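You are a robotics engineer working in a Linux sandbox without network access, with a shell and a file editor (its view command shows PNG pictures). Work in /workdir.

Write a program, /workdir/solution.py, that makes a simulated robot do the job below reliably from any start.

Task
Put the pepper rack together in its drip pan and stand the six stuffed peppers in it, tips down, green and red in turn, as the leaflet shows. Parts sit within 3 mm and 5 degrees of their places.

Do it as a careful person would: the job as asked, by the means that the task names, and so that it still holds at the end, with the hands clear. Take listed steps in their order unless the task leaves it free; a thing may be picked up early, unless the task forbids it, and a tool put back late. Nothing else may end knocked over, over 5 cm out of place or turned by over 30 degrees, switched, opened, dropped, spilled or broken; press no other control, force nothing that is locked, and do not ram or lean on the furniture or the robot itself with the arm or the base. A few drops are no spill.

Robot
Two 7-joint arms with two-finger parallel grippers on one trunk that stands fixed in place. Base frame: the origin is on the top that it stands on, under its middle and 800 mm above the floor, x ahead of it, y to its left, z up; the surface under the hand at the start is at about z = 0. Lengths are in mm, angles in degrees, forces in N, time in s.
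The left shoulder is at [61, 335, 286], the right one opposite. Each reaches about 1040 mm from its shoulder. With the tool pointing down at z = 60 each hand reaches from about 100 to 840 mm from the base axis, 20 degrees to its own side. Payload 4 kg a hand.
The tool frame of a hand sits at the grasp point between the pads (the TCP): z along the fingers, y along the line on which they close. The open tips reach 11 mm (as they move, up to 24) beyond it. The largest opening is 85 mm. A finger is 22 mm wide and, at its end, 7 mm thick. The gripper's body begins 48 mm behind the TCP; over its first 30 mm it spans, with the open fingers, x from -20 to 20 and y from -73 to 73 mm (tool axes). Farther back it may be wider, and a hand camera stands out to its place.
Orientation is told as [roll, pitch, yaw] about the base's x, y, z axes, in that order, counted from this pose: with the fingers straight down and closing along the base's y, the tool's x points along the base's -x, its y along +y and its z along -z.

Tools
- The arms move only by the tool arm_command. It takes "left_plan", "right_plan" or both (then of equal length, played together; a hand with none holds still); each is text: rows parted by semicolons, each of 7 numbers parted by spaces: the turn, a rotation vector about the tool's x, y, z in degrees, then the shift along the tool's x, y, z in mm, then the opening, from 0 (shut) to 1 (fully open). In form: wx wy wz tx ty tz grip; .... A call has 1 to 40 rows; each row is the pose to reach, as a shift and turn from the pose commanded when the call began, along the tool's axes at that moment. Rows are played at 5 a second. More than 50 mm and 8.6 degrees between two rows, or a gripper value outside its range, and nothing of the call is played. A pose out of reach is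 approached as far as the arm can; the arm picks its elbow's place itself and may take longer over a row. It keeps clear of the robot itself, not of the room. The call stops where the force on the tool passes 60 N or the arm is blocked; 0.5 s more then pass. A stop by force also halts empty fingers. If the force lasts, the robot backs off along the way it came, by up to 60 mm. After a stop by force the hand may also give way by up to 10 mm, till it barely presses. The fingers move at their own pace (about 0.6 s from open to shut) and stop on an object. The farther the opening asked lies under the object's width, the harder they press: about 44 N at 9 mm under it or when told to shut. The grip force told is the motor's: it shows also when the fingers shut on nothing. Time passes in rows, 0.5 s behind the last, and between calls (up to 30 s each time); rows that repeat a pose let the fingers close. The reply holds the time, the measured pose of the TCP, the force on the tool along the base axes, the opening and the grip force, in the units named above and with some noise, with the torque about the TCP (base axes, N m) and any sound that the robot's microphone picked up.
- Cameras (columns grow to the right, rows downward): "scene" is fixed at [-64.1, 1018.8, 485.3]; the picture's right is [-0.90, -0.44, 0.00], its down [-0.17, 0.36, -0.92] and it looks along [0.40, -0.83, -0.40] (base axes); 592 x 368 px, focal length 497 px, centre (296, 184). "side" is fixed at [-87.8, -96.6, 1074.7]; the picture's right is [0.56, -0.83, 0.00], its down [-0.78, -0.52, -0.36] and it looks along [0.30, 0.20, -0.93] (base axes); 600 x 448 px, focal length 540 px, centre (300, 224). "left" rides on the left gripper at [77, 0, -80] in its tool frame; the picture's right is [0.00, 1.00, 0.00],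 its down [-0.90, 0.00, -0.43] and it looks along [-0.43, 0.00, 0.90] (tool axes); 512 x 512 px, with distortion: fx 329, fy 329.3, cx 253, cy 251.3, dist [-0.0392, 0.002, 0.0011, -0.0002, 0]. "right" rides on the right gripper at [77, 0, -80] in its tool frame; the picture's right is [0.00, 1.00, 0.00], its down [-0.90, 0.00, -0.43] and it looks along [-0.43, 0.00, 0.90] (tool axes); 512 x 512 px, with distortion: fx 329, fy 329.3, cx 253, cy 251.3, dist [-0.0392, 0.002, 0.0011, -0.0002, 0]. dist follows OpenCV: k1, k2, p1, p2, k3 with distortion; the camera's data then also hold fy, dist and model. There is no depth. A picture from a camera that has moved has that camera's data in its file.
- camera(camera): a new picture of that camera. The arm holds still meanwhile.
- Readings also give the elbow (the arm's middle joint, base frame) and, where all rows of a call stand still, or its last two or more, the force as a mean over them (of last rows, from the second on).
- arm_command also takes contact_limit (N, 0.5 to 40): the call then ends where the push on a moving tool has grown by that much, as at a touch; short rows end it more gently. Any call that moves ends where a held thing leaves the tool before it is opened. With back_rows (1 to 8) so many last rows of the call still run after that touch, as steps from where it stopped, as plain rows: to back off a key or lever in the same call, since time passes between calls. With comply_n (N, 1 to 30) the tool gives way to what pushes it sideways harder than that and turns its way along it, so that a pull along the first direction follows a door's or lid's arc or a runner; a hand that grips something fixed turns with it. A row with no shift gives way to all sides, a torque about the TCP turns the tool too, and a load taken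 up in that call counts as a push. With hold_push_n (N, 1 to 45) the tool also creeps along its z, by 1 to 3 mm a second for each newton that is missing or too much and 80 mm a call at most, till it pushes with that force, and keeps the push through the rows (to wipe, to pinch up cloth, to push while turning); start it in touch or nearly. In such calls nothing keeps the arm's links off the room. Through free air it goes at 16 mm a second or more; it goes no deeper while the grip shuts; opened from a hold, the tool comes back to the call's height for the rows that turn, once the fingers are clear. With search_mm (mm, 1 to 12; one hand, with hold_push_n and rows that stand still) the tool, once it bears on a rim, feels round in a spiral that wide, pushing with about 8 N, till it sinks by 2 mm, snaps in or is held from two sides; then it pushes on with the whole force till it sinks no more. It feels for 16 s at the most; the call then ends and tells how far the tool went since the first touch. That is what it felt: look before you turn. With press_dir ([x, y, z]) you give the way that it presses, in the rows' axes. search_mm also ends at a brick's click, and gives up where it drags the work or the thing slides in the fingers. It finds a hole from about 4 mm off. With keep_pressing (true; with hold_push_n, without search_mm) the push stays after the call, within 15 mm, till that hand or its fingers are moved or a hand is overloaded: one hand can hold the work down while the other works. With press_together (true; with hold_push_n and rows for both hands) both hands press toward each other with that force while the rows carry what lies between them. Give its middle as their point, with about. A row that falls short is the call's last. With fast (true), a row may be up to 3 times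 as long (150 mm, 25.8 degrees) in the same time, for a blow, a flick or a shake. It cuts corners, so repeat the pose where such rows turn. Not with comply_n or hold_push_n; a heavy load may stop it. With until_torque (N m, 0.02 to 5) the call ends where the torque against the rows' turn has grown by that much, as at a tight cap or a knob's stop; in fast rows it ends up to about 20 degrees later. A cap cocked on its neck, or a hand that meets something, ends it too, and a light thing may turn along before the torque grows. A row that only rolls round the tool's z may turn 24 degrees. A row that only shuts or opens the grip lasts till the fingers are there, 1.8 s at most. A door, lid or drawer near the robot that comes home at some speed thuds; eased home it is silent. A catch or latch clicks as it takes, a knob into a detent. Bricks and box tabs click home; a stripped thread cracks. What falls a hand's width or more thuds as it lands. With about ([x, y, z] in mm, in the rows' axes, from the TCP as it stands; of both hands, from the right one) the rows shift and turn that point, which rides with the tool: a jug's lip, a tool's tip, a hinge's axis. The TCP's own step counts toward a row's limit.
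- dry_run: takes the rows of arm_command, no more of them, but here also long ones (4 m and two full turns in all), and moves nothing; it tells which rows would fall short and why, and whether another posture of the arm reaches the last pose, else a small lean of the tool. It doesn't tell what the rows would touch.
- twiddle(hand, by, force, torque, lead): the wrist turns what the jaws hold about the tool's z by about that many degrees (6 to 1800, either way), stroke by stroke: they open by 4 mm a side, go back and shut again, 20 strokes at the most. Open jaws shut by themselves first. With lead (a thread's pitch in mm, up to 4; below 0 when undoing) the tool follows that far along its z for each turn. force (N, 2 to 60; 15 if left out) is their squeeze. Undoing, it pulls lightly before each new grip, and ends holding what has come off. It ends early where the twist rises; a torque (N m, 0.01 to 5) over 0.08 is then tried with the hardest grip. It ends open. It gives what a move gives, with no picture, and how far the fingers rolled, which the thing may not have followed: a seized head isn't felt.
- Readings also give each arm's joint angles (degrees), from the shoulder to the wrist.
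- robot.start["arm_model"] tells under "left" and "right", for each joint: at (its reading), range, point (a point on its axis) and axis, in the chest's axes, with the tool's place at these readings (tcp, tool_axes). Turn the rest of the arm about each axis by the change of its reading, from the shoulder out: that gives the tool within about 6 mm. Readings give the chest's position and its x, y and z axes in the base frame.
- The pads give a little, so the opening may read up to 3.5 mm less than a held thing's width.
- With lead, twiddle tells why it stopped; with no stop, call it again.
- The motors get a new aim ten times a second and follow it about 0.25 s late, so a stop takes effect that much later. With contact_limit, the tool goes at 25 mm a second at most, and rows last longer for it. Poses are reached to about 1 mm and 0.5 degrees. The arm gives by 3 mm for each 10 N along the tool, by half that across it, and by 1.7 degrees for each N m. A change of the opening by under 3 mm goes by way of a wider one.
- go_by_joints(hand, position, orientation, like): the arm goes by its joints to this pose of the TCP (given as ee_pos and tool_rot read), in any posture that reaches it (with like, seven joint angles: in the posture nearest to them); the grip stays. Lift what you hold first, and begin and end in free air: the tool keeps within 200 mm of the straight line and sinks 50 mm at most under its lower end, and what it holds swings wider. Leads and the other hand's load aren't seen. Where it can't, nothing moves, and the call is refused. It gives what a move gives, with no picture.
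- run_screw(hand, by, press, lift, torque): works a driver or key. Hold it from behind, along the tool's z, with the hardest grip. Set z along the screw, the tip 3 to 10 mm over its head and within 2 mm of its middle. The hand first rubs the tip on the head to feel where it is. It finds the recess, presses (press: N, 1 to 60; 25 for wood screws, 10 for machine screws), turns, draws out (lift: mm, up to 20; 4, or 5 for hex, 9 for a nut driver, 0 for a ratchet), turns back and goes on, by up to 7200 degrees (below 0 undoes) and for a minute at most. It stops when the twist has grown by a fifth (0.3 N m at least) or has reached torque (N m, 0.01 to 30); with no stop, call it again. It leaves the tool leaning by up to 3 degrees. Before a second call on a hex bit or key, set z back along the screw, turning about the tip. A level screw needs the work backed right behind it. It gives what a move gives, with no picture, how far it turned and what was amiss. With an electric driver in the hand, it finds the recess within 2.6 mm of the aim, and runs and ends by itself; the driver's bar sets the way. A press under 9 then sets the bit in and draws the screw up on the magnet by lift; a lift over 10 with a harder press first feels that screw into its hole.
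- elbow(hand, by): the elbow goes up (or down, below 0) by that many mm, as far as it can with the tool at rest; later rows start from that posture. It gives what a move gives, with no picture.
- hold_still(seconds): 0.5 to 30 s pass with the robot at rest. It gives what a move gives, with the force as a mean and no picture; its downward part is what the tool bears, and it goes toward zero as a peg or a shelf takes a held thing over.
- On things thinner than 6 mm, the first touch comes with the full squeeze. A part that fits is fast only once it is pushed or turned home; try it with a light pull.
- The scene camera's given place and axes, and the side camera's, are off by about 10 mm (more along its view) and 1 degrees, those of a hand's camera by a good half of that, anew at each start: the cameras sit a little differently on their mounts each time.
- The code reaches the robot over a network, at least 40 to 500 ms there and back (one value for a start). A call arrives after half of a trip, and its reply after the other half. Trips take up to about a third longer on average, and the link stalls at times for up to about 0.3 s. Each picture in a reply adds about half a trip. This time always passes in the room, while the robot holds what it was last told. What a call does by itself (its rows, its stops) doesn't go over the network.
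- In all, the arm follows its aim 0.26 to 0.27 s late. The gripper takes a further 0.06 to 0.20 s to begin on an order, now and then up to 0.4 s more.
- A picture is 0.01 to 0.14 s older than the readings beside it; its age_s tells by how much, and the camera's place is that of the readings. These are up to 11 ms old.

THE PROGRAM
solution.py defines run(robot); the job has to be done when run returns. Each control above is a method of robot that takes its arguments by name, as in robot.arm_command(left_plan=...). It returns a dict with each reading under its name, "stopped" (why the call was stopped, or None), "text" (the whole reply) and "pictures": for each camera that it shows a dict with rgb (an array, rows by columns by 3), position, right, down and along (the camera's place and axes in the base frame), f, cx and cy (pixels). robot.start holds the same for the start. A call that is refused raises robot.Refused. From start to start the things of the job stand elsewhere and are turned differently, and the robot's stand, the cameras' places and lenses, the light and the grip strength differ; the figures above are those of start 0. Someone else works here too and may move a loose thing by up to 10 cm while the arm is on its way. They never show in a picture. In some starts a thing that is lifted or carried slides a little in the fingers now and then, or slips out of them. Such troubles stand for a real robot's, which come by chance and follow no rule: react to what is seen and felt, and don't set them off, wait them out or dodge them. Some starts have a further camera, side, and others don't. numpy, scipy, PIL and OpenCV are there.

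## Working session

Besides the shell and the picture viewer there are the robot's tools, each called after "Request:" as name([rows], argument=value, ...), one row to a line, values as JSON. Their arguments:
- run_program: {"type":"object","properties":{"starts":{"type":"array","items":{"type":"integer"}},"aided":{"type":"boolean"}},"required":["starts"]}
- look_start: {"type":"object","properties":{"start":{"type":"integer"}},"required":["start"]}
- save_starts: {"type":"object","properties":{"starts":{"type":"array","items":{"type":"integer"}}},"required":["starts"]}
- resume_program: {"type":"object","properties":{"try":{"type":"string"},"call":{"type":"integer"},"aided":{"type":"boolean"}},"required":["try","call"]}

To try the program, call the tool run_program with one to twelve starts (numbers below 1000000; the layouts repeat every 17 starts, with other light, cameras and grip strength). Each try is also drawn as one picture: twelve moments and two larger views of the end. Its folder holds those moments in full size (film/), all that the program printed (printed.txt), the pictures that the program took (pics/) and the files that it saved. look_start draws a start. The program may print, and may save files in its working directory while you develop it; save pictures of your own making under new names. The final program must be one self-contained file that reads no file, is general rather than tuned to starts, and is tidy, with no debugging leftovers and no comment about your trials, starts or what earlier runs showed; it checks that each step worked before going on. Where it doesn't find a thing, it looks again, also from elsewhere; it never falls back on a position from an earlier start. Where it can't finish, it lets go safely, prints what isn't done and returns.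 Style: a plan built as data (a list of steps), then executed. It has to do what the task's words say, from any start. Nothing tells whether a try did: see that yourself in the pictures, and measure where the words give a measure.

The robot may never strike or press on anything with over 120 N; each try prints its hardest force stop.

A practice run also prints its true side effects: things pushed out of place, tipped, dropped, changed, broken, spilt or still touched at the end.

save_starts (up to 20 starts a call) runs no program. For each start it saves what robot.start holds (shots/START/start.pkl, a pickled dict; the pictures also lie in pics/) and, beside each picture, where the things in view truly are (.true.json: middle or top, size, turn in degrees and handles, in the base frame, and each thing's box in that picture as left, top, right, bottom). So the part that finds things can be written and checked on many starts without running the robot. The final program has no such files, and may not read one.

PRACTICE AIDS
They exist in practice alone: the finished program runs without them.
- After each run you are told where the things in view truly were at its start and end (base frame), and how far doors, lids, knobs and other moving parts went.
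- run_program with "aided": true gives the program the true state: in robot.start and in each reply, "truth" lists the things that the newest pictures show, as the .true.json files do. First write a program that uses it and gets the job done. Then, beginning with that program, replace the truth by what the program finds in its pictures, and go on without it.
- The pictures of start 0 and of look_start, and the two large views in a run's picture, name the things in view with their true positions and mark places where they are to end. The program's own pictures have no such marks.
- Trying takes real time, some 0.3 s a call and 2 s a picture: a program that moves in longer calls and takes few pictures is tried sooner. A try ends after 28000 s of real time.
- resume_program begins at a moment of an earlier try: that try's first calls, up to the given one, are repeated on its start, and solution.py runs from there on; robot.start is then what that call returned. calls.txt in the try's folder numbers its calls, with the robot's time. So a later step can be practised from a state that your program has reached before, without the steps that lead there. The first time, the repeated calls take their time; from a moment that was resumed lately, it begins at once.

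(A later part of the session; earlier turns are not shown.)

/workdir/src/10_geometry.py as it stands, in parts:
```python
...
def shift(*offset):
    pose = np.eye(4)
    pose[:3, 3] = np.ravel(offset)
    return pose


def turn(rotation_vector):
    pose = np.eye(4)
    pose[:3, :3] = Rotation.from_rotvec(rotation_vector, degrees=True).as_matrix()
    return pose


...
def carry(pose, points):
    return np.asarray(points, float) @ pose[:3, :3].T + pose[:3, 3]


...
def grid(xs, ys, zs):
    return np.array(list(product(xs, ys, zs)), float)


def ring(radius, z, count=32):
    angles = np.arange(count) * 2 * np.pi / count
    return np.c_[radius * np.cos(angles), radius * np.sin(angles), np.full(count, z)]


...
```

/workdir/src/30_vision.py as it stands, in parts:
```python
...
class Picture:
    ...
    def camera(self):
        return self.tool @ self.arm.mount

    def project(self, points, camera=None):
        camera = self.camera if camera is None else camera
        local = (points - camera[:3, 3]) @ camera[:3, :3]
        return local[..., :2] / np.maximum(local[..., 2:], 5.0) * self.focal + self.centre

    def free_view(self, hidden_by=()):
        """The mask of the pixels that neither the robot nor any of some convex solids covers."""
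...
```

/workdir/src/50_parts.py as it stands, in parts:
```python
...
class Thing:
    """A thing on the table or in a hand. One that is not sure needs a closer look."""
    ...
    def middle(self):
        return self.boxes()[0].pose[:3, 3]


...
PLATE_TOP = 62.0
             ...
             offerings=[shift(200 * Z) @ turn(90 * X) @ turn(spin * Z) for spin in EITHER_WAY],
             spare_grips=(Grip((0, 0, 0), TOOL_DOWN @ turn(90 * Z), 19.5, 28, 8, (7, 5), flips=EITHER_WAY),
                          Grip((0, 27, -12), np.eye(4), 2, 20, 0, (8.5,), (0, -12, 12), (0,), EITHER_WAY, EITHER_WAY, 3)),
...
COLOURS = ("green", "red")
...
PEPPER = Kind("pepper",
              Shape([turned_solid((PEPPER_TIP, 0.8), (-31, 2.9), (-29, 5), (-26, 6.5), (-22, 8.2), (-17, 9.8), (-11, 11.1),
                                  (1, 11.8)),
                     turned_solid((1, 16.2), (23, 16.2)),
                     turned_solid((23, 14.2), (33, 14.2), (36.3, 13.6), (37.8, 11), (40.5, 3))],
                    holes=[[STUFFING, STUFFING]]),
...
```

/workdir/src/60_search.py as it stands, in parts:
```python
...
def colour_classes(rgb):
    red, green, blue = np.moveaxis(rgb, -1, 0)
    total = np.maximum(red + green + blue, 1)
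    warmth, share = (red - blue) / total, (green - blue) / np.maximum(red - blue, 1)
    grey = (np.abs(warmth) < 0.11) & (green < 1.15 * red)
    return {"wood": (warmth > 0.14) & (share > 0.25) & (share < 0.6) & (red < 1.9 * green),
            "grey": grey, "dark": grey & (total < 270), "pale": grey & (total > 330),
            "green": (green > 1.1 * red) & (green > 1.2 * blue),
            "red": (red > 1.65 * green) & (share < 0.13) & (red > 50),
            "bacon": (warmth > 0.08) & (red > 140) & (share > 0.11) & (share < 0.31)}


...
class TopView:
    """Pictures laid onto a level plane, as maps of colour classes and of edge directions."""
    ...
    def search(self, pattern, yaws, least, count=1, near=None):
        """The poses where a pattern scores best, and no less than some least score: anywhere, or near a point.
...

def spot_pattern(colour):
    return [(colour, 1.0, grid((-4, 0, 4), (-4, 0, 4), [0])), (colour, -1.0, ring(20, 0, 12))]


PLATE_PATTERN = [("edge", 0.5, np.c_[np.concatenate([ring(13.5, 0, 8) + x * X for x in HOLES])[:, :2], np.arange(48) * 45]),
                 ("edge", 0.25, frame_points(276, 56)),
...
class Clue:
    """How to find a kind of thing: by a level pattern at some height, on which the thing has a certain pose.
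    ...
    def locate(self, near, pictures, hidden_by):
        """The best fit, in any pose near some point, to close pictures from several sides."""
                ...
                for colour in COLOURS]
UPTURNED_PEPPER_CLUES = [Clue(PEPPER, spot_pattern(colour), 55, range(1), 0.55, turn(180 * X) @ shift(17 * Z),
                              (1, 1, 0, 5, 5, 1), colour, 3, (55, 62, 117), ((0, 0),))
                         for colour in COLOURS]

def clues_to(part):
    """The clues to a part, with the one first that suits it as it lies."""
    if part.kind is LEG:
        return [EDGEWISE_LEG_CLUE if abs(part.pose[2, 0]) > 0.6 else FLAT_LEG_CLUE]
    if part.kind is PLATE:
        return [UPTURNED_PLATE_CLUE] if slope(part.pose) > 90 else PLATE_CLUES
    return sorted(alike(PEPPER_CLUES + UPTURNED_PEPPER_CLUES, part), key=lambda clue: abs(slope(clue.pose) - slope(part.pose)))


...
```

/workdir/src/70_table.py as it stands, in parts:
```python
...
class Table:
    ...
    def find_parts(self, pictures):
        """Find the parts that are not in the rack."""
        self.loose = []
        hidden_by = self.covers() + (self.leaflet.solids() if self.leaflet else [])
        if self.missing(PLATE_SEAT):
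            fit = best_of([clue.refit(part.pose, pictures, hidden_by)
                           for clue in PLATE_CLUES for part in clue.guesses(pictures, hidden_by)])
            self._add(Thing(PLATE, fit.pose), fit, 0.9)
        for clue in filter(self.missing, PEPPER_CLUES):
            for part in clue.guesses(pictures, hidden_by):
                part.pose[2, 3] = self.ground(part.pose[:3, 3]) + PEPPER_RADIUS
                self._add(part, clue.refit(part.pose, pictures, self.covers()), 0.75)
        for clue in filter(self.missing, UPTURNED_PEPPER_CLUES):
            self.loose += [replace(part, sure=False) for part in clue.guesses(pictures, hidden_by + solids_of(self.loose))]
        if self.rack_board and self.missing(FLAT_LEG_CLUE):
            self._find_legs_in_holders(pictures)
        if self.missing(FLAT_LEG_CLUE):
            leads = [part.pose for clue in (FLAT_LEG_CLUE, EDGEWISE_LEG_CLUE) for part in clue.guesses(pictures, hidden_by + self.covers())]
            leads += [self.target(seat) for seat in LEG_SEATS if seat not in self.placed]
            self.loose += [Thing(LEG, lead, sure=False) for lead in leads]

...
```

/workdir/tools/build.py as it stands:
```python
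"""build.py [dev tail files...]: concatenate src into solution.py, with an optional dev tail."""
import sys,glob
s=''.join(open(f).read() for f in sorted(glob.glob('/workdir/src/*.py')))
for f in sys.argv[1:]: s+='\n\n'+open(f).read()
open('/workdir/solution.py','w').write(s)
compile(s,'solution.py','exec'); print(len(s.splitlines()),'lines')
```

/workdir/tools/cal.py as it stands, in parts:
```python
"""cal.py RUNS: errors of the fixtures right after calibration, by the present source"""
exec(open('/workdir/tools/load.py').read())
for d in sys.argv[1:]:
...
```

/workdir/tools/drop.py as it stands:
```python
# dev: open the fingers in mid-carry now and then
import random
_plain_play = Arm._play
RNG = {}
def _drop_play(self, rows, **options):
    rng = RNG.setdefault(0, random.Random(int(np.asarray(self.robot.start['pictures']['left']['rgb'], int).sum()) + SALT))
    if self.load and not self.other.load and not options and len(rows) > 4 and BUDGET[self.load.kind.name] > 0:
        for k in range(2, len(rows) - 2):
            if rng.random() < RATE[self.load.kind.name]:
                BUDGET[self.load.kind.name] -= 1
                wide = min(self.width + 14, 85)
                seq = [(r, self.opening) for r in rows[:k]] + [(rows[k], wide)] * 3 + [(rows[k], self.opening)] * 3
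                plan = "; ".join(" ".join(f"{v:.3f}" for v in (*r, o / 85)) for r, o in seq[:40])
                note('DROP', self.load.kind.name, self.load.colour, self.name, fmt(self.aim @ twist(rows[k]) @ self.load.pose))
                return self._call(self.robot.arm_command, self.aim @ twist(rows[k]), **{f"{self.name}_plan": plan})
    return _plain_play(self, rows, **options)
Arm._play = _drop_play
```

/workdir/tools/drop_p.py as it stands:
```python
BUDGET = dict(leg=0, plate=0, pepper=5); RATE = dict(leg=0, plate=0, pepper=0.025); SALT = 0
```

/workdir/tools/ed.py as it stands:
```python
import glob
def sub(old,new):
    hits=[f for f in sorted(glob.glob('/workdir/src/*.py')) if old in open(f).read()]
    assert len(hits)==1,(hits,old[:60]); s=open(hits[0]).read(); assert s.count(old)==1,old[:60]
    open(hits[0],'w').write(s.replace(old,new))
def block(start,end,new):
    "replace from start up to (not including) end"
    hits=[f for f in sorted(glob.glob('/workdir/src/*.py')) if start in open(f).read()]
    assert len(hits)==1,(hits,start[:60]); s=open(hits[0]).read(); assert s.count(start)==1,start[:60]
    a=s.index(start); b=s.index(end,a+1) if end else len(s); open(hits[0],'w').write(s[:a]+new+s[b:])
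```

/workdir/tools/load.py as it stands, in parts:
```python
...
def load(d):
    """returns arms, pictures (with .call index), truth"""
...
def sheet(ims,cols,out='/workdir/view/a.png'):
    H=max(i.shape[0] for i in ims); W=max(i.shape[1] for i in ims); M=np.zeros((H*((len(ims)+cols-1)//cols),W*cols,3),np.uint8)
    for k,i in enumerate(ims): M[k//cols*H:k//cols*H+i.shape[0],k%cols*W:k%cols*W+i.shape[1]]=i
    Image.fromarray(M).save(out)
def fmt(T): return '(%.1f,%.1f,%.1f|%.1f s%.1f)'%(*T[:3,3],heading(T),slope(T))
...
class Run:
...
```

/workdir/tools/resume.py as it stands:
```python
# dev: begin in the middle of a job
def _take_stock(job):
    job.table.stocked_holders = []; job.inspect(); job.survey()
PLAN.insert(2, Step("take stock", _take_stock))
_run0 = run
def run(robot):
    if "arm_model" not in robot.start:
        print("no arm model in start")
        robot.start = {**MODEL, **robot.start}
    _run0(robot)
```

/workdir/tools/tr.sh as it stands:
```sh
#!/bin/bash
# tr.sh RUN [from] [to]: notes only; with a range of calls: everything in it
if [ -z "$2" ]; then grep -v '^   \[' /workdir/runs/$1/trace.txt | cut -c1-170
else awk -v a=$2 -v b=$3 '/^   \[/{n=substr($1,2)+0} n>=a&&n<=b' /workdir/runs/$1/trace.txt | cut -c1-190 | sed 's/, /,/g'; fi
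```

```bash
cd /workdir; sed -i 's/TOOL_DOWN @ turn(90 \* Z), 19.5, 28, 8, (7, 5)/TOOL_DOWN @ turn(90 * Z), 9, 26, 0, (7, 5)/' src/50_parts.py; grep -B9 -A14 "REFUSED" runs/026_start69/trace.txt | cut -c1-170; grep -l REFUSED runs/*/trace.txt; python3 - <<'E'
import pickle
st,log=pickle.load(open('/workdir/runs/026_start69/log.pkl','rb'))
for i,(n,k,r) in enumerate(log):
    if isinstance(r,str): print(k, log[i-1][2]['right_joint angles'], log[i-1][2]['left_ee_pos'])
print(st['arm_model']['right']['range'])
E
```

```text
   [87] t471 right rows22 [449.7, -85.8, 137.4] [-28.9, 48.8, -110.4] w 84.8 0.1 F [-0.4, 0.8, -0.4]  
   [88] t473 right rows7 [435.0, -51.8, 99.4] [-0.9, 56.3, -74.9] w 84.8 0.0 F [-0.3, 0.0, 0.2]  
   [89] pic right
confirm pepper (430.7,-38.7,37.6|-2.1 s179.4) -> (431.2,-38.9,38.3|-2.1 s179.1) 0.87/39 #141
   [90] t474 right rows3 [435.2, -52.0, 85.7] [-0.9, 56.3, -75.0] w 84.8 0.0 F [-0.6, -0.9, 0.6]  
   [91] t476 right rows2 [435.2, -52.0, 85.7] [-0.9, 56.3, -75.0] w 54.9 0.2 F [-0.2, -0.6, -1.3]  
   [92] t479 right rows12 feel [436.0, -53.2, 41.3] [-0.9, 56.3, -75.0] w 54.9 0.1 F [-0.1, 0.3, 0.0]  
   [93] t480 right rows2 [436.1, -53.3, 41.9] [-1.0, 56.4, -75.0] w 33.0 17.9 F [0.2, -0.1, 1.9]  
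   [94] t482 right rows7 [436.2, -52.2, 100.6] [-0.9, 56.3, -75.0] w 33.0 18.7 F [0.4, 0.1, -0.8]  
   [95] REFUSED go_by_joints it found no way there; nothing moved
!! the right arm refused a move: it found no way there; nothing moved
   [96] t488 right rows16 [359.5, -401.3, 170.3] [-0.1, -0.1, -45.0] w 33.0 18.0 F [0.6, 0.0, 0.3]  
   [97] t490 left rows5 [338.9, 112.8, 320.8] [0.1, 15.4, -150.0] w 85.1 0.0 F [0.7, -0.2, -0.1]  
   [98] pic left
   [99] t492 left rows5 [335.9, 111.1, 222.5] [0.0, 12.5, -149.8] w 85.1 0.1 F [0.3, -0.4, 1.2]  
   [100] pic left
confirm pan (354.0,120.6,0.0|135.0 s0.0) -> (353.4,120.7,0.0|135.0 s0.0) 1.00/189 #143
measure plate (0.3,0.5,0.1|-0.3 s0.3) 1.00/299 #144
measure pepper (0.4,0.7,-0.6|-0.0 s0.0) 1.00/26 #145
measure pepper (-0.1,0.6,0.1|-0.0 s0.0) 0.15/26 #146
measure pepper (0.8,0.3,-0.4|-0.0 s0.0) 1.00/25 #147
measure pepper (0.0,0.0,0.0|-0.0 s0.0) 0.00/25 #148
measure pepper (-0.2,-0.4,-0.1|-0.0 s0.0) 0.12/25 #149
measure pepper (2.1,0.4,0.5|-0.0 s0.0) 0.21/24 #150
runs/021_start60/trace.txt
runs/026_start69/trace.txt
{'hand': 'right', 'position': [515.347061092315, -51.06287138194013, 169.52942548683632], 'orientation': [-39.70819537737966, -67.59502503027852, 116.20376519700287], 'like': [-1.6086860434699433, 47.87223434600636, -0.820828630713877, 120.59291855880647, -100.8438032734634, 69.80136877884972, 3.0242040667444288]} [-30.8, 68.9, -59.0, 105.0, -3.7, 35.1, 102.0] [336.6, 110.5, 222.7]
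[[-175.0, 175.0], [-126.0, 126.0], [-175.0, 175.0], [2.0, 145.0], [-175.0, 175.0], [-117.0, 117.0], [-175.0, 175.0]]
```

```bash
cd /workdir; python3 tools/build.py tools/rec.py tools/dev.py tools/resume.py
```

```text
1992 lines
```

Request:
resume_program(try="024_start72", call=68, aided=true)

```text
start 72: the program ran to its end; ended at 740 s after 249 calls; force stops 0; side effects: none; picture: runs/027_start72/film.png
truly, at the start (base frame, mm): drip pan middle [431.0, 6.0, 10.0], turned 131.0 degrees; rack leg middle [293.0, 406.0, 44.0], turned -95.0 degrees; rack leg middle [284.0, 306.0, 44.0], turned -95.0 degrees; holed rack plate middle [320.0, 485.0, 10.0], turned 176.0 degrees; green stuffed pepper middle [334.0, -248.0, 24.0], turned -84.0 degrees; red stuffed pepper middle [341.0, -323.0, 24.0], turned -84.0 degrees; green stuffed pepper middle [456.0, -311.0, 24.0], turned -84.0 degrees; red stuffed pepper middle [349.0, -397.0, 24.0], turned -84.0 degrees; green stuffed pepper middle [463.0, -386.0, 24.0], turned -84.0 degrees; red stuffed pepper middle [448.0, -237.0, 24.0], turned -84.0 degrees; pepper board middle [403.0, -320.0, 6.0], turned -84.0 degrees; rack board middle [348.0, 350.0, 13.0], turned -95.0 degrees; leaflet middle [592.0, 390.0, 133.0], turned -90.0 degrees
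truly, at the end (base frame, mm): drip pan middle [431.0, 6.0, 10.0], turned 131.0 degrees; rack leg middle [348.0, 101.0, 40.0], turned 131.0 degrees; rack leg middle [514.0, -89.0, 40.0], turned 131.0 degrees; holed rack plate middle [431.0, 5.0, 56.0], turned 131.0 degrees; green stuffed pepper middle [394.0, 46.0, 66.0], turned 165.0 degrees; red stuffed pepper middle [419.0, 20.0, 66.0], turned 144.0 degrees; green stuffed pepper middle [489.0, -62.0, 66.0], turned 164.0 degrees; red stuffed pepper middle [371.0, 73.0, 66.0], turned 165.0 degrees; green stuffed pepper middle [442.0, -8.0, 66.0], turned 163.0 degrees; red stuffed pepper middle [465.0, -35.0, 66.0], turned 144.0 degrees; rack board middle [349.0, 343.0, 13.0], turned -95.0 degrees; pepper board middle [403.0, -320.0, 6.0], turned -84.0 degrees; leaflet middle [592.0, 390.0, 133.0], turned -90.0 degrees
lay the plate over the tabs: the plate slipped out of the left hand
```

```bash
cd /workdir; bash tools/tr.sh 027_start72 26 75 | grep -v "measure\|pepper\|confirm pan\|pic \|JOINTS" | cut -c1-150 | head -50
```

```text
confirm plate (340.1,518.7,12.1|174.9 s0.3) -> (341.6,518.7,11.7|175.0 s0.6) 1.00/185 #80
   [27] t261 left rows3 [341.8,519.2,72.4] [0.0,0.6,85.2] w 84.8 0.1 F [-0.2,0.5,-0.9]  
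   [28] t262 left rows2 [341.9,519.2,72.5] [0.0,0.5,85.2] w 26.2 0.0 F [1.1,0.8,-0.6]  
   [29] t265 left rows12 feel [341.4,518.5,28.7] [0.3,0.7,84.9] w 26.2 0.1 F [-0.4,0.1,0.4]  
   [30] t267 left rows2 [342.2,518.8,28.6] [0.4,0.8,84.9] w 8.8 19.7 F [-0.1,-1.0,-1.3]  
   [31] t269 left rows7 [341.9,519.4,88.4] [0.3,0.7,84.9] w 8.8 19.9 F [-0.1,0.2,-2.4]  
   [32] t277 left rows21 [198.6,-0.3,89.5] [0.1,0.2,45.1] w 8.8 19.6 F [0.8,0.1,-2.5]  
   [33] t281 left rows16 feel [199.2,0.3,29.0] [0.1,0.1,45.1] w 8.8 19.9 F [-0.2,-0.2,-2.9] stopped in row 16 (left hand): the force on the tool chang
   [34] t282 left rows2 [199.2,0.3,29.0] [0.1,0.1,45.1] w 26.4 0.1 F [0.3,0.7,-0.4]  
   [35] t284 left rows7 [199.1,-1.5,89.1] [0.1,0.1,45.1] w 26.4 0.0 F [-0.6,-0.9,-1.2]  
   [36] t286 left rows2 [199.0,-1.4,88.9] [0.1,0.1,44.7] w 84.9 0.1 F [-0.4,0.3,0.6]  
   [37] t288 left rows4 [193.3,-9.3,151.7] [-0.1,-1.6,59.9] w 84.9 0.1 F [0.0,0.3,0.2]  
   [39] t292 left rows14 [209.2,-5.6,150.6] [0.0,-1.6,149.6] w 84.9 0.0 F [1.1,-0.1,1.1]  
locate plate (199.4,0.6,12.0|135.1 s0.1) -> (199.9,0.4,11.4|135.2 s0.8) 0.93/705 #81
   [41] t314 left rows5 [200.7,0.2,79.4] [0.8,0.0,135.0] w 84.9 0.0 F [-0.3,-0.5,-0.4]  
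confirm plate (199.9,0.4,11.4|135.2 s0.8) -> (200.2,0.6,11.4|135.1 s0.5) 1.00/196 #129
   [43] t315 left rows3 [200.5,0.4,65.1] [0.1,-0.2,135.1] w 84.9 0.0 F [-0.2,0.7,0.0]  
   [44] t317 left rows2 [200.5,0.4,65.0] [0.1,-0.2,135.1] w 68.2 0.1 F [0.0,0.0,0.3]  
   [45] t320 left rows12 feel [200.4,1.2,19.5] [0.3,0.2,135.1] w 68.2 0.1 F [0.5,0.2,0.1]  
   [46] t321 left rows2 [201.2,1.4,20.0] [0.6,0.0,135.2] w 55.8 19.7 F [1.8,1.9,3.0]  
!! the plate slipped out of the left hand
   [48] t325 left rows2 [200.3,1.1,80.1] [0.7,0.0,135.1] w 68.0 0.1 F [-0.7,-0.2,0.2]  
   [49] t326 left rows3 [200.3,1.1,80.1] [0.7,0.0,135.1] w 68.0 0.1 F [0.0,0.5,0.7]  
   [50] t329 right rows7 [436.4,-340.7,381.4] [0.2,15.3,60.4] w 85.2 0.1 F [0.3,-0.1,-0.5]  
   [52] t330 left rows2 [200.3,1.1,80.1] [0.7,0.0,135.1] w 85.1 0.1 F [0.2,-0.3,0.8]  
   [53] t334 left rows13 [448.9,-24.0,381.5] [-0.3,15.5,149.9] w 85.1 0.2 F [0.1,-0.5,-0.1]  
   [55] t338 left rows11 [419.9,305.4,379.6] [0.1,15.5,-150.0] w 85.1 0.0 F [0.9,0.4,-0.5]  
found  plate (199.6,-0.4,11.9|134.1 s0.5) 0.79/385 #133
   [57] t347 left rows11 [412.4,-4.2,223.4] [-0.1,12.8,-153.7] w 85.1 0.1 F [-0.9,0.9,0.4]  
== lay the plate over the tabs
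   [59] t350 left rows8 [211.0,-0.4,151.3] [-0.2,-1.4,180.0] w 85.1 0.1 F [-0.6,0.2,0.3]  
   [61] t355 left rows14 [199.3,-12.1,150.8] [-0.2,-1.6,90.0] w 85.1 0.0 F [-0.7,0.4,-0.5]  
locate plate (199.6,-0.4,11.9|134.1 s0.5) -> (200.2,0.4,11.5|134.2 s0.8) 0.77/692 #152
   [63] t377 left rows8 [217.1,-16.6,80.6] [0.7,-0.2,134.0] w 85.1 0.1 F [-0.1,-1.2,-0.1]  
confirm plate (200.2,0.4,11.5|134.2 s0.8) -> (200.7,0.6,11.8|134.2 s0.4) 1.00/226 #199
   [65] t378 left rows3 [216.9,-16.7,65.4] [0.7,-0.2,134.0] w 85.1 0.0 F [0.3,-0.1,0.4]  
   [66] t380 left rows2 [216.9,-16.7,65.4] [0.7,-0.2,134.0] w 68.0 0.1 F [-0.8,0.1,0.3]  
   [67] t383 left rows12 feel [218.1,-16.6,20.5] [0.4,-0.2,134.3] w 68.0 0.0 F [-0.2,-0.1,0.2]  
   [68] t384 left rows2 [218.1,-16.6,20.5] [0.4,-0.1,134.3] w 56.0 20.2 F [0.4,0.1,-0.4]  
   [69] t386 left rows7 [218.0,-16.5,80.3] [0.4,-0.1,134.3] w 56.0 19.9 F [-0.8,0.6,-2.3]  
   [70] t389 left rows8 [447.1,-11.0,126.2] [-0.1,0.1,131.5] w 56.0 19.7 F [-0.6,-0.4,-2.2]  
   [71] t393 right rows12 [355.0,-97.6,203.3] [0.1,-34.8,53.3] w 85.2 0.1 F [-0.7,-0.3,-0.7]  
load plate [-0.1  0.1 -0.3 -0.2 -0.8  0.2] 0.88/355 #200
   [74] t394 left rows3 [447.0,-11.3,98.2] [0.0,0.0,131.0] w 56.0 19.4 F [0.0,0.6,-2.2]  
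   [75] t396 left rows3 [446.6,-13.7,91.5] [0.0,0.0,131.0] w 56.0 20.0 F [0.3,-1.1,-1.9]  
```

```bash
cd /workdir; bash tools/tr.sh 027_start72 46 47; python3 - <<'E'
import pickle
st,log=pickle.load(open('/workdir/runs/027_start72/log.pkl','rb'))
print(log[46][2]['text'][:900])
E
grep -l "slipped out" runs/01[89]*/printed.txt runs/02*/printed.txt | wc -l; for d in runs/01[5-9]*; do n=$(grep -c "slipped out" $d/printed.txt); m=$(grep -c "^== stand a" $d/trace.txt); echo -n "$(basename $d):$n/$m "; done
```

```text
   [46] t321 left rows2 [201.2,1.4,20.0] [0.6,0.0,135.2] w 55.8 19.7 F [1.8,1.9,3.0]  
   [47] t324 left rows7 [200.3,1.1,80.2] [0.7,0.0,135.2] w 34.5 0.0 F [-0.6,-0.5,0.1] stopped in row 7 (left hand): the held thing left the tool; the commanded pose is now the measured
!! the plate slipped out of the left hand
time_s: 323.6
left_ee_pos: [200.3, 1.1, 80.2]
left_tool_rot: [0.7, 0.0, 135.2]
left_ft_force: [-0.6, -0.5, 0.1]
left_mean force: [-0.26, 0.56, 0.22]
left_wrist_torque: [0.02, 0.01, 0.03]
left_width: 34.5
left_finger_force: 0.0
left_joint angles: [63.9, 27.6, -3.0, 121.4, 1.5, 30.8, -23.0]
left_elbow: [149.3, 155.2, 655.8]
right_ee_pos: [316.0, -230.6, 379.7]
right_tool_rot: [-0.1, 15.2, 60.2]
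right_ft_force: [-0.6, 0.2, -0.1]
right_mean force: [0.11, -0.15, -0.21]
right_wrist_torque: [-0.01, 0.02, 0.01]
right_width: 85.2
right_finger_force: 0.1
right_joint angles: [47.2, 3.5, 19.0, 91.6, 7.0, 97.9, -147.8]
right_elbow: [84.4, -313.6, 707.8]
left joints allow a turn about the tool's z of: [260.0, -210.0]
chest position: [0.1, 0.1, 285.8]
chest axes: [[1.0, 0.0, 0.0], [0.0, 1.0, 0.0], [0.0, 0.0, 1.0]]
stopped in row 7 (left hand): the held thing left the tool; the commanded pose is now the
18
015_start41:0/0 016_start24:0/10 016_start41:0/11 016_start44:0/7 016_start46:0/6 016_start47:0/7 017_start41:1/0 017_start44:0/0 017_start48:0/0 017_start49:0/0 017_start50:0/0 017_start51:0/0 018_start41:2/0 018_start49:0/0 018_start50:0/0 018_start51:0/0 018_start52:0/0 018_start53:0/0 019_start41:0/6 019_start54:0/6 019_start55:0/6 019_start56:0/6 019_start57:2/6 019_start58:0/6 
```

```bash
cd /workdir; echo 'BUDGET = dict(leg=0, plate=0, pepper=4); RATE = dict(leg=0, plate=0, pepper=0.018); SALT = 1' > tools/drop_p.py; python3 tools/build.py tools/rec.py tools/dev.py tools/drop_p.py tools/drop.py
```

```text
2002 lines
```

Request:
run_program(starts=[71,73,74,75,76,77], aided=true)

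```text
start 71: the program ran to its end; ended at 631 s after 315 calls; force stops 0; side effects: none; picture: runs/028_start71/film.png
truly, at the start (base frame, mm): drip pan middle [289.0, 66.0, 10.0], turned -10.0 degrees; rack leg middle [236.0, 396.0, 44.0], turned -84.0 degrees; rack leg middle [247.0, 296.0, 44.0], turned -84.0 degrees; holed rack plate middle [350.0, 358.0, 22.0], turned -84.0 degrees; green stuffed pepper middle [259.0, -188.0, 24.0], turned -103.0 degrees; red stuffed pepper middle [242.0, -262.0, 24.0], turned -103.0 degrees; green stuffed pepper middle [355.0, -287.0, 24.0], turned -103.0 degrees; red stuffed pepper middle [226.0, -335.0, 24.0], turned -103.0 degrees; green stuffed pepper middle [338.0, -360.0, 24.0], turned -103.0 degrees; red stuffed pepper middle [371.0, -213.0, 24.0], turned -103.0 degrees; leaflet middle [551.0, 406.0, 133.0], turned -88.0 degrees; pepper board middle [302.0, -278.0, 6.0], turned -103.0 degrees; rack board middle [301.0, 352.0, 13.0], turned -84.0 degrees
truly, at the end (base frame, mm): drip pan middle [289.0, 66.0, 10.0], turned -10.0 degrees; rack leg middle [165.0, 88.0, 40.0], turned 170.0 degrees; rack leg middle [413.0, 46.0, 40.0], turned -10.0 degrees; holed rack plate middle [289.0, 67.0, 56.0], turned 170.0 degrees; green stuffed pepper middle [306.0, 64.0, 66.0], turned -178.0 degrees; red stuffed pepper middle [342.0, 59.0, 66.0], turned -177.0 degrees; green stuffed pepper middle [377.0, 52.0, 66.0], turned 162.0 degrees; red stuffed pepper middle [200.0, 83.0, 66.0], turned -173.0 degrees; green stuffed pepper middle [236.0, 77.0, 66.0], turned 166.0 degrees; red stuffed pepper middle [271.0, 70.0, 66.0], turned -156.0 degrees; leaflet middle [551.0, 406.0, 133.0], turned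 -88.0 degrees; rack board middle [301.0, 352.0, 13.0], turned -84.0 degrees; pepper board middle [302.0, -277.0, 6.0], turned -102.0 degrees
stand a green pepper in hole 3: the pepper slipped out of the right hand
stand a green pepper in hole 5: the pepper slipped out of the right hand
stand a red pepper in hole 2: the pepper slipped out of the right hand
stand a red pepper in hole 4: the pepper slipped out of the right hand

start 73: the program ran to its end; ended at 537 s after 252 calls; force stops 0; side effects: none; picture: runs/028_start73/film.png
truly, at the start (base frame, mm): drip pan middle [457.0, 79.0, 10.0], turned -179.0 degrees; rack leg middle [333.0, 444.0, 44.0], turned -102.0 degrees; rack leg middle [313.0, 347.0, 44.0], turned -102.0 degrees; holed rack plate middle [431.0, 373.0, 22.0], turned -102.0 degrees; green stuffed pepper middle [430.0, -124.0, 24.0], turned -120.0 degrees; red stuffed pepper middle [393.0, -189.0, 24.0], turned -120.0 degrees; green stuffed pepper middle [493.0, -246.0, 24.0], turned -120.0 degrees; red stuffed pepper middle [356.0, -254.0, 24.0], turned -120.0 degrees; green stuffed pepper middle [456.0, -311.0, 24.0], turned -120.0 degrees; red stuffed pepper middle [530.0, -181.0, 24.0], turned -120.0 degrees; pepper board middle [446.0, -222.0, 6.0], turned -120.0 degrees; rack board middle [382.0, 383.0, 13.0], turned -102.0 degrees
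truly, at the end (base frame, mm): drip pan middle [457.0, 79.0, 10.0], turned -179.0 degrees; rack leg middle [332.0, 77.0, 40.0], turned -179.0 degrees; rack leg middle [583.0, 82.0, 40.0], turned -179.0 degrees; holed rack plate middle [457.0, 80.0, 56.0], turned -179.0 degrees; green stuffed pepper middle [367.0, 78.0, 66.0], turned 174.0 degrees; red stuffed pepper middle [474.0, 80.0, 66.0], turned -165.0 degrees; green stuffed pepper middle [511.0, 81.0, 66.0], turned 175.0 degrees; red stuffed pepper middle [546.0, 81.0, 66.0], turned -147.0 degrees; green stuffed pepper middle [439.0, 80.0, 66.0], turned 176.0 degrees; red stuffed pepper middle [403.0, 78.0, 66.0], turned -166.0 degrees; rack board middle [381.0, 382.0, 13.0], turned -102.0 degrees; pepper board middle [446.0, -221.0, 6.0], turned -120.0 degrees; leaflet middle [637.0, 485.0, 133.0], turned -89.0 degrees

start 74: the program ran to its end; ended at 654 s after 314 calls; force stops 0; side effects: none; picture: runs/028_start74/film.png
truly, at the start (base frame, mm): drip pan middle [247.0, 102.0, 10.0], turned -138.0 degrees; rack leg middle [236.0, 523.0, 44.0], turned -88.0 degrees; rack leg middle [239.0, 423.0, 44.0], turned -88.0 degrees; holed rack plate middle [347.0, 477.0, 22.0], turned -88.0 degrees; green stuffed pepper middle [284.0, -143.0, 24.0], turned -100.0 degrees; red stuffed pepper middle [272.0, -217.0, 24.0], turned -100.0 degrees; green stuffed pepper middle [385.0, -236.0, 24.0], turned -100.0 degrees; red stuffed pepper middle [259.0, -291.0, 24.0], turned -100.0 degrees; green stuffed pepper middle [373.0, -310.0, 24.0], turned -100.0 degrees; red stuffed pepper middle [398.0, -162.0, 24.0], turned -100.0 degrees; pepper board middle [333.0, -230.0, 6.0],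 turned -100.0 degrees; leaflet middle [544.0, 465.0, 133.0], turned -89.0 degrees; rack board middle [297.0, 475.0, 13.0], turned -88.0 degrees
truly, at the end (base frame, mm): drip pan middle [247.0, 102.0, 10.0], turned -138.0 degrees; rack leg middle [154.0, 17.0, 40.0], turned -138.0 degrees; rack leg middle [340.0, 187.0, 40.0], turned -138.0 degrees; holed rack plate middle [247.0, 102.0, 56.0], turned 43.0 degrees; green stuffed pepper middle [288.0, 139.0, 66.0], turned -121.0 degrees; red stuffed pepper middle [260.0, 115.0, 66.0], turned 56.0 degrees; green stuffed pepper middle [180.0, 41.0, 66.0], turned 44.0 degrees; red stuffed pepper middle [313.0, 163.0, 66.0], turned -143.0 degrees; green stuffed pepper middle [234.0, 91.0, 66.0], turned -144.0 degrees; red stuffed pepper middle [208.0, 66.0, 66.0], turned -145.0 degrees; leaflet middle [544.0, 465.0, 133.0], turned -89.0 degrees; rack board middle [297.0, 475.0, 13.0], turned -88.0 degrees; pepper board middle [333.0, -229.0, 6.0], turned -99.0 degrees
stand a green pepper in hole 1: the pepper slipped out of the left hand
stand a green pepper in hole 1: the pepper slipped out of the right hand
stand a green pepper in hole 1: the pepper slipped out of the left hand
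stand a green pepper in hole 5: the pepper slipped out of the right hand

start 75: the program ran to its end; ended at 839 s after 423 calls; force stops 0; side effects: none; picture: runs/028_start75/film.png
truly, at the start (base frame, mm): drip pan middle [371.0, 71.0, 10.0], turned -5.0 degrees; rack leg middle [233.0, 453.0, 44.0], turned -85.0 degrees; rack leg middle [242.0, 354.0, 44.0], turned -85.0 degrees; holed rack plate middle [214.0, 202.0, 6.0], turned 175.0 degrees; green stuffed pepper middle [230.0, -208.0, 24.0], turned -73.0 degrees; red stuffed pepper middle [251.0, -280.0, 24.0], turned -73.0 degrees; green stuffed pepper middle [361.0, -247.0, 24.0], turned -73.0 degrees; red stuffed pepper middle [273.0, -352.0, 24.0], turned -73.0 degrees; green stuffed pepper middle [383.0, -319.0, 24.0], turned -73.0 degrees; red stuffed pepper middle [340.0, -175.0, 24.0], turned -73.0 degrees; pepper board middle [311.0, -265.0, 6.0], turned -73.0 degrees; leaflet middle [553.0, 436.0, 133.0], turned -90.0 degrees; rack board middle [298.0, 409.0, 13.0], turned -85.0 degrees
truly, at the end (base frame, mm): drip pan middle [371.0, 71.0, 10.0], turned -5.0 degrees; rack leg middle [245.0, 82.0, 40.0], turned 175.0 degrees; rack leg middle [496.0, 60.0, 40.0], turned -5.0 degrees; holed rack plate middle [371.0, 71.0, 56.0], turned 175.0 degrees; green stuffed pepper middle [316.0, 75.0, 66.0], turned -35.0 degrees; red stuffed pepper middle [423.0, 66.0, 66.0], turned -173.0 degrees; green stuffed pepper middle [388.0, 69.0, 66.0], turned -154.0 degrees; red stuffed pepper middle [352.0, 71.0, 66.0], turned 71.0 degrees; green stuffed pepper middle [460.0, 63.0, 66.0], turned 167.0 degrees; red stuffed pepper middle [307.0, -16.0, 36.0], turned -133.0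 degrees; leaflet middle [553.0, 436.0, 133.0], turned -90.0 degrees; rack board middle [297.0, 409.0, 13.0], turned -85.0 degrees; pepper board middle [311.0, -263.0, 6.0], turned -73.0 degrees
stand leg 2 in its socket: the leg slipped out of the left hand
stand a green pepper in hole 5: the pepper slipped out of the left hand
stand a red pepper in hole 2: the pepper slipped out of the left hand
stand a red pepper in hole 2: the pepper slipped out of the left hand
stand a red pepper in hole 2: the pepper slipped out of the left hand
stand a red pepper in hole 6: no fitting pepper is in sight
stand a red pepper in hole 6: no fitting pepper is in sight
stand a red pepper in hole 6: no fitting pepper is in sight
stand a red pepper in hole 6: no fitting pepper is in sight
stand a red pepper in hole 6: no fitting pepper is in sight
stand a red pepper in hole 6: no fitting pepper is in sight
stand a red pepper in hole 6: no fitting pepper is in sight
stand a red pepper in hole 6: no fitting pepper is in sight
stand a red pepper in hole 6: no fitting pepper is in sight
not done: stand a red pepper in hole 6

start 76: the program ran to its end; ended at 760 s after 329 calls; force stops 0; side effects: none; picture: runs/028_start76/film.png
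truly, at the start (base frame, mm): drip pan middle [505.0, 51.0, 10.0], turned 158.0 degrees; rack leg middle [328.0, 418.0, 44.0], turned -94.0 degrees; rack leg middle [321.0, 318.0, 44.0], turned -94.0 degrees; holed rack plate middle [434.0, 360.0, 22.0], turned -94.0 degrees; green stuffed pepper middle [277.0, -256.0, 24.0], turned -88.0 degrees; red stuffed pepper middle [280.0, -331.0, 24.0], turned -88.0 degrees; green stuffed pepper middle [395.0, -327.0, 24.0], turned -88.0 degrees; red stuffed pepper middle [283.0, -406.0, 24.0], turned -88.0 degrees; green stuffed pepper middle [398.0, -402.0, 24.0], turned -88.0 degrees; red stuffed pepper middle [392.0, -252.0, 24.0], turned -88.0 degrees; pepper board middle [342.0, -332.0, 6.0], turned -88.0 degrees; rack board middle [384.0, 364.0, 13.0], turned -94.0 degrees; leaflet middle [642.0, 390.0, 133.0], turned -90.0 degrees
truly, at the end (base frame, mm): drip pan middle [505.0, 51.0, 10.0], turned 158.0 degrees; rack leg middle [387.0, 97.0, 40.0], turned 158.0 degrees; rack leg middle [622.0, 4.0, 40.0], turned 158.0 degrees; holed rack plate middle [504.0, 51.0, 56.0], turned 159.0 degrees; green stuffed pepper middle [454.0, 71.0, 66.0], turned -147.0 degrees; red stuffed pepper middle [555.0, 30.0, 66.0], turned 151.0 degrees; green stuffed pepper middle [520.0, 45.0, 66.0], turned -178.0 degrees; red stuffed pepper middle [487.0, 58.0, 66.0], turned 14.0 degrees; green stuffed pepper middle [588.0, 18.0, 66.0], turned -169.0 degrees; red stuffed pepper middle [421.0, 83.0, 66.0], turned 34.0 degrees; rack board middle [384.0, 364.0, 13.0], turned -94.0 degrees; pepper board middle [342.0, -330.0, 6.0], turned -88.0 degrees; leaflet middle [642.0, 390.0, 133.0], turned -90.0 degrees
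stand a green pepper in hole 3: the pepper slipped out of the right hand
stand a green pepper in hole 5: the pepper slipped out of the right hand
stand a red pepper in hole 2: the pepper slipped out of the right hand
stand a red pepper in hole 2: the pepper slipped out of the left hand

start 77: the program ran to its end; ended at 714 s after 341 calls; force stops 0; side effects: none; picture: runs/028_start77/film.png
truly, at the start (base frame, mm): drip pan middle [396.0, 37.0, 10.0], turned 147.0 degrees; rack leg middle [230.0, 466.0, 44.0], turned -77.0 degrees; rack leg middle [253.0, 368.0, 44.0], turned -77.0 degrees; holed rack plate middle [349.0, 442.0, 22.0], turned -77.0 degrees; green stuffed pepper middle [323.0, -210.0, 24.0], turned -86.0 degrees; red stuffed pepper middle [328.0, -285.0, 24.0], turned -86.0 degrees; green stuffed pepper middle [443.0, -278.0, 24.0], turned -86.0 degrees; red stuffed pepper middle [333.0, -360.0, 24.0], turned -86.0 degrees; green stuffed pepper middle [447.0, -353.0, 24.0], turned -86.0 degrees; red stuffed pepper middle [438.0, -203.0, 24.0], turned -86.0 degrees; pepper board middle [390.0, -284.0, 6.0], turned -86.0 degrees; leaflet middle [569.0, 417.0, 133.0], turned -87.0 degrees
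truly, at the end (base frame, mm): drip pan middle [396.0, 36.0, 10.0], turned 147.0 degrees; rack leg middle [291.0, 105.0, 40.0], turned 147.0 degrees; rack leg middle [503.0, -31.0, 40.0], turned -33.0 degrees; holed rack plate middle [397.0, 36.0, 56.0], turned 147.0 degrees; green stuffed pepper middle [411.0, 27.0, 66.0], turned 100.0 degrees; red stuffed pepper middle [381.0, 46.0, 66.0], turned 160.0 degrees; green stuffed pepper middle [351.0, 65.0, 66.0], turned 169.0 degrees; red stuffed pepper middle [320.0, 85.0, 66.0], turned 0.0 degrees; green stuffed pepper middle [472.0, -13.0, 66.0], turned 160.0 degrees; red stuffed pepper middle [442.0, 7.0, 66.0], turned -20.0 degrees; leaflet middle [569.0, 417.0, 133.0], turned -87.0 degrees; rack board middle [300.0, 431.0, 13.0], turned -77.0 degrees; pepper board middle [390.0, -284.0, 6.0], turned -86.0 degrees
stand a green pepper in hole 1: the pepper slipped out of the right hand
stand a green pepper in hole 3: the pepper slipped out of the left hand
stand a green pepper in hole 3: the pepper slipped out of the right hand
stand a green pepper in hole 3: the pepper slipped out of the right hand
```

```bash
cd /workdir; bash tools/tr.sh 028_start75 | grep -v "measure\|confirm pan" | tail -48 | head -30; python3 - <<'E'
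exec(open('tools/load.py').read())
R=Run('028_start75'); pos=np.array([307,-16,36.]); ims=[]
calls=[c for c in R.P if c>335]
for c in calls:
    p=R.P[c]; u,v=p.project(pos)
    if 20<u<490 and 20<v<490 and p.free_view()[int(v),int(u)] and len(ims)<12:
        r=np.linalg.norm(p.camera[:3,3]-pos); h=int(329*80/r); k=250/(2*h)
        M=np.array([[k,0,125-k*u],[0,k,125-k*v]])
        im=cv2.warpAffine(np.clip(p.rgb,0,255).astype(np.uint8),M,(250,250),flags=cv2.INTER_CUBIC)
        cv2.putText(im,'c%d r%d'%(c,r),(4,14),0,.5,(255,255,0)); ims.append(im)
sheet(ims,6)
E
```

```text
found red pepper (255.3,-277.8,24.5|-72.9 s90.2) 0.94/66 #266
found red pepper (382.2,-191.0,24.3|27.8 s89.4) 0.93/70 #267
== stand a red pepper in hole 2
confirm pepper (382.2,-191.0,24.3|27.8 s89.4) -> (382.3,-191.8,24.3|27.9 s90.4) 0.95/79 #276
load pepper [ 0.1  0.2  0.2 -0.4 -0.7  0.3] 0.85/93 #277
DROP pepper red left (302.8,-23.4,149.3|69.1 s32.6)
!! the pepper slipped out of the left hand
found red pepper (277.6,-349.4,24.5|-72.9 s90.6) 0.93/29 #281
found red pepper (255.8,-277.5,24.4|-73.0 s90.6) 0.96/27 #282
found red pepper (276.0,-271.9,24.5|119.7 s89.8) 0.26/27 #283
== stand a red pepper in hole 2
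confirm pepper (277.6,-349.4,24.5|-72.9 s90.6) -> (275.9,-348.5,24.2|-73.3 s90.8) 0.96/77 #292
load pepper [ 0.1 -1.1 -0.1  0.2 -0.5  0.2] 0.90/71 #293
DROP pepper red left (333.3,-203.9,158.2|94.0 s37.9)
!! the pepper slipped out of the left hand
found red pepper (255.6,-277.0,24.5|-73.4 s90.3) 0.93/28 #297
found red pepper (326.0,-170.0,24.7|-173.1 s90.5) 0.77/60 #298
found red pepper (279.5,-274.3,24.5|89.1 s90.0) 0.32/19 #299
== stand a red pepper in hole 2
confirm pepper (255.6,-277.0,24.5|-73.4 s90.3) -> (254.0,-276.4,24.2|-73.5 s90.8) 0.95/77 #308
load pepper [ 0.1 -0.9 -0.2 -0.8 -0.6  0.6] 0.89/62 #309
load pepper [-0.1 -0.8 -0.1  0.4 -0.6 -0.4] 0.89/84 #310
pepper ends (-0.9,0.8,0.5|-0.2 s0.1)
pepper centred (0.1,-0.2,0.4|-0.2 s0.1)
== stand a red pepper in hole 4
confirm pepper (326.0,-170.0,24.7|-173.1 s90.5) -> (326.5,-166.1,25.1|-171.0 s98.1) 0.91/76 #320
load pepper [ 0.1  2.2  0.4  3.5 -0.6  1.2] 0.96/94 #321
load pepper [ 0.3 -0.2  0.   0.4 -0.5 -0.8] 0.96/84 #322
pepper ends (0.3,0.4,0.7|0.1 s0.2)
pepper centred (0.3,0.4,0.7|0.1 s0.2)
```

View /workdir/view/a.png

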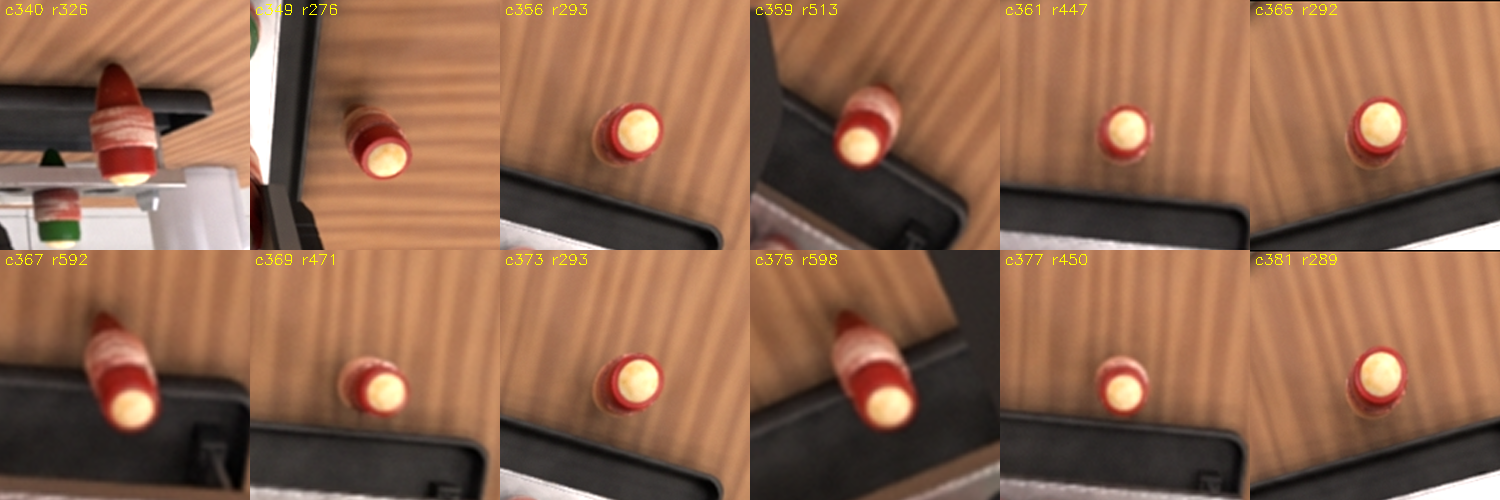

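```bash
cd /workdir; cat > /tmp/e.py <<'E'
exec(open('tools/ed.py').read())
block('def spot_pattern(colour):','PLATE_PATTERN = [','''def tip_pattern(colour):
    return [(colour, 1.0, grid((-4, 0, 4), (-4, 0, 4), [0])), (colour, -1.0, ring(20, 0, 12))]


def stuffing_pattern(colour):
    return [("cream", 0.45, grid((-4, 0, 4), (-4, 0, 4), [0])), (colour, 0.8, ring(13, 0, 12)), (colour, -0.4, ring(3, 0, 4))]


''')
block('UPTURNED_PEPPER_CLUES = [','def clues_to','''STANDING_PEPPER_CLUES = [Clue(PEPPER, pattern(colour), height, range(1), 0.55, pose, (1, 1, 0, 5, 5, 1), colour, 3,
                              (height, height + 7, height + PLATE_TOP), ((0, 0),))
                         for colour in COLOURS
                         for pattern, height, pose in ((tip_pattern, 55, turn(180 * X) @ shift(17 * Z)),
                                                       (stuffing_pattern, 70, shift(-38 * Z)))]


''')
sub('PEPPER_CLUES + UPTURNED_PEPPER_CLUES','PEPPER_CLUES + STANDING_PEPPER_CLUES')
sub('filter(self.missing, UPTURNED_PEPPER_CLUES)','filter(self.missing, STANDING_PEPPER_CLUES)')
sub('''            "bacon": (warmth''','''            "cream": (warmth > 0.05) & (share > 0.5) & (red > green) & (total > 480),
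            "bacon": (warmth''')
E
python3 /tmp/e.py; cat > /tmp/a.py <<'E'
exec(open('tools/load.py').read())
for d,c0,n in (('028_start75',355,4),('028_start74',200,2),('028_start76',200,2),('028_start77',200,2),('028_start71',200,2)):
    R=Run(d)
    calls=[c for c,p in R.P.items() if p.camera[2,3]>400 and c>=c0]
    ms={}
    for f in R.F:
        for c,m in zip(f['calls'],f['mounts']):
            if c>=c0: ms[R.P[c].arm.name]=m
    for n_,m in ms.items(): R.A[n_].mount=m
    for k in list(range(0,len(calls)-2,3))[:n]:
        pics=[R.P[c] for c in calls[k:k+3]]
        tv=TopView(pics,70 if d[-2:]=='75' else 100)
        for clue in STANDING_PEPPER_CLUES[1::2]:
            g=tv.search(clue.pattern,clue.yaws,0.4,8)
            def sc(p):
                return sum(w*np.mean([cv2.GaussianBlur(tv.layers[l],(0,0),.7)[int(round((q[0]-40)/2.5)),int(round((q[1]+700)/2.5))] for q in carry(p,pts)]) for l,w,pts in clue.pattern)
            print(d,calls[k:k+3],clue.colour,' '.join('(%.0f,%.0f)%.2f'%(*p[:2,3],sc(p)) for p in g))
    if d[-2:]=='75':
      for s in ((349,356),(356,365),(340,373)):
        pics=[R.P[c] for c in s]
        part=Thing(PEPPER,shift(309,-14,70)@STANDING_PEPPER_CLUES[1].pose,'red',False)
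        print(s,['%s %.2f/%d'%(fmt(f.pose),f.agreement,f.count) for f in [clue.locate(part.middle(),pics,[]) for clue in clues_to(part)]])
E
python3 /tmp/a.py
```

```text
028_start75 [359, 361, 363] green (392,70)0.55 (468,65)0.55 (490,630)0.45 (520,645)0.45 (575,555)0.45 (528,360)0.45 (538,458)0.45 (510,560)0.44
028_start75 [359, 361, 363] red (428,68)0.80 (352,72)0.76 (308,-18)0.67 (490,630)0.45 (520,645)0.45 (575,555)0.45 (560,580)0.45 (528,360)0.45
028_start75 [367, 369, 371] green (460,72)0.49 (510,408)0.45 (525,515)0.45 (535,422)0.45 (538,478)0.45 (548,585)0.45 (518,450)0.45 (498,625)0.45
028_start75 [367, 369, 371] red (308,-18)0.65 (345,80)0.48 (422,75)0.47 (518,480)0.46 (512,448)0.46 (542,575)0.46 (585,495)0.45 (510,408)0.45
028_start75 [375, 377, 379] green (470,50)0.49 (315,62)0.44 (392,82)0.43 (465,75)0.43 (392,55)0.43
028_start75 [375, 377, 379] red (308,-18)0.61 (355,58)0.45 (352,82)0.43 (430,78)0.43 (432,52)0.43
028_start75 [383, 385, 387] green (305,75)0.52 (460,60)0.50 (595,565)0.45 (615,585)0.45 (638,688)0.45 (665,700)0.45 (618,610)0.45 (555,605)0.45
028_start75 [383, 385, 387] red (308,-18)0.69 (345,70)0.58 (422,65)0.55 (588,558)0.48 (542,552)0.45 (615,585)0.45 (638,688)0.45 (665,700)0.45
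(349, 356) ['(307.0,-15.9,31.9|0.8 s0.4) 0.80/117', '(280.6,-11.9,6.9|-147.1 s63.4) 0.44/101', '(305.6,-15.3,37.5|0.5 s171.1) 0.43/60']
(356, 365) ['(307.6,-15.4,35.2|0.4 s0.4) 0.88/112', '(0.0,0.0,0.0|0.0 s0.0) 0.00/0', '(0.0,0.0,0.0|0.0 s0.0) 0.00/0']
(340, 373) ['(307.1,-17.2,33.2|0.2 s1.5) 0.79/96', '(300.1,-7.5,28.5|-156.9 s137.5) 0.51/74', '(440.0,-274.2,101.8|1.9 s179.2) 0.80/79']
028_start76 [206, 208, 210] green (520,45)0.85 (452,70)0.78 (142,-348)0.45
028_start76 [206, 208, 210] red (142,-348)0.45 (428,-215)0.43 (452,70)0.42 (520,45)0.41
028_start76 [233, 236, 238] green (588,18)0.74 (520,45)0.69 (452,70)0.60 (705,230)0.47 (608,195)0.45 (638,258)0.45 (638,290)0.45 (640,198)0.45
028_start76 [233, 236, 238] red (692,228)0.49 (595,408)0.46 (608,195)0.45 (638,258)0.45 (638,290)0.45 (640,198)0.45 (598,325)0.45 (600,280)0.45
028_start71 [208, 210, 212] green (378,52)0.80 (238,78)0.79 (308,65)0.75
028_start71 [208, 210, 212] red (230,-348)0.46 (235,78)0.44 (378,52)0.44 (305,65)0.43
028_start71 [253, 255, 257] green (238,75)0.66 (378,52)0.64 (308,62)0.63 (732,80)0.44 (592,202)0.44 (740,52)0.42
028_start71 [253, 255, 257] red (342,60)0.69 (372,52)0.45 (732,80)0.44 (235,78)0.44 (592,202)0.44 (305,65)0.44 (740,52)0.42
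```

```bash
cd /workdir; python3 tools/build.py tools/rec.py tools/dev.py tools/resume.py; bash tools/tr.sh 028_start75 352 358 | cut -c1-120
```

```text
1999 lines
   [352] t715 left rows2 [352.5,71.0,109.8] [0.2,0.3,175.4] w 47.5 0.1 F [1.5,-0.1,0.6]  
   [353] t717 left rows6 [353.1,71.3,170.0] [0.2,0.3,175.4] w 47.5 0.1 F [0.1,0.4,0.9]  
   [354] t718 left rows2 [353.1,71.3,169.9] [0.2,0.3,175.4] w 85.0 0.0 F [-0.1,-1.0,-0.8]  
   [355] t722 left rows12 [367.4,90.2,221.6] [0.0,12.5,100.2] w 85.0 0.1 F [-0.4,0.8,0.6]  
   [356] pic left
confirm pan (370.6,70.6,0.0|175.3 s0.0) -> (370.6,70.6,0.0|175.3 s0.0) 1.00/176 #324
measure plate (0.2,0.6,0.4|-0.1 s0.4) 1.00/217 #325
measure pepper (0.2,-0.1,-0.2|-0.0 s0.0) 1.00/25 #326
measure pepper (0.6,-0.5,-0.0|-0.0 s0.0) 1.00/24 #327
measure pepper (-0.2,-0.2,-0.1|-0.0 s0.0) 1.00/24 #328
measure pepper (0.0,0.7,-0.2|-0.0 s0.0) 1.00/24 #329
measure pepper (-0.0,-0.4,-0.1|-0.0 s0.0) 1.00/23 #330
measure pepper (3.1,1.1,0.4|-0.0 s0.0) 0.30/23 #331
== stand a red pepper in hole 6
!! no fitting pepper is in sight
   [357] t724 right rows2 [449.4,-229.6,164.4] [0.2,-47.9,89.8] w 85.3 0.1 F [-0.2,0.1,0.3]  
   [358] t727 right rows12 [306.3,-231.0,379.4] [-0.1,15.7,119.9] w 85.3 0.0 F [0.3,0.5,-0.3]  
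```

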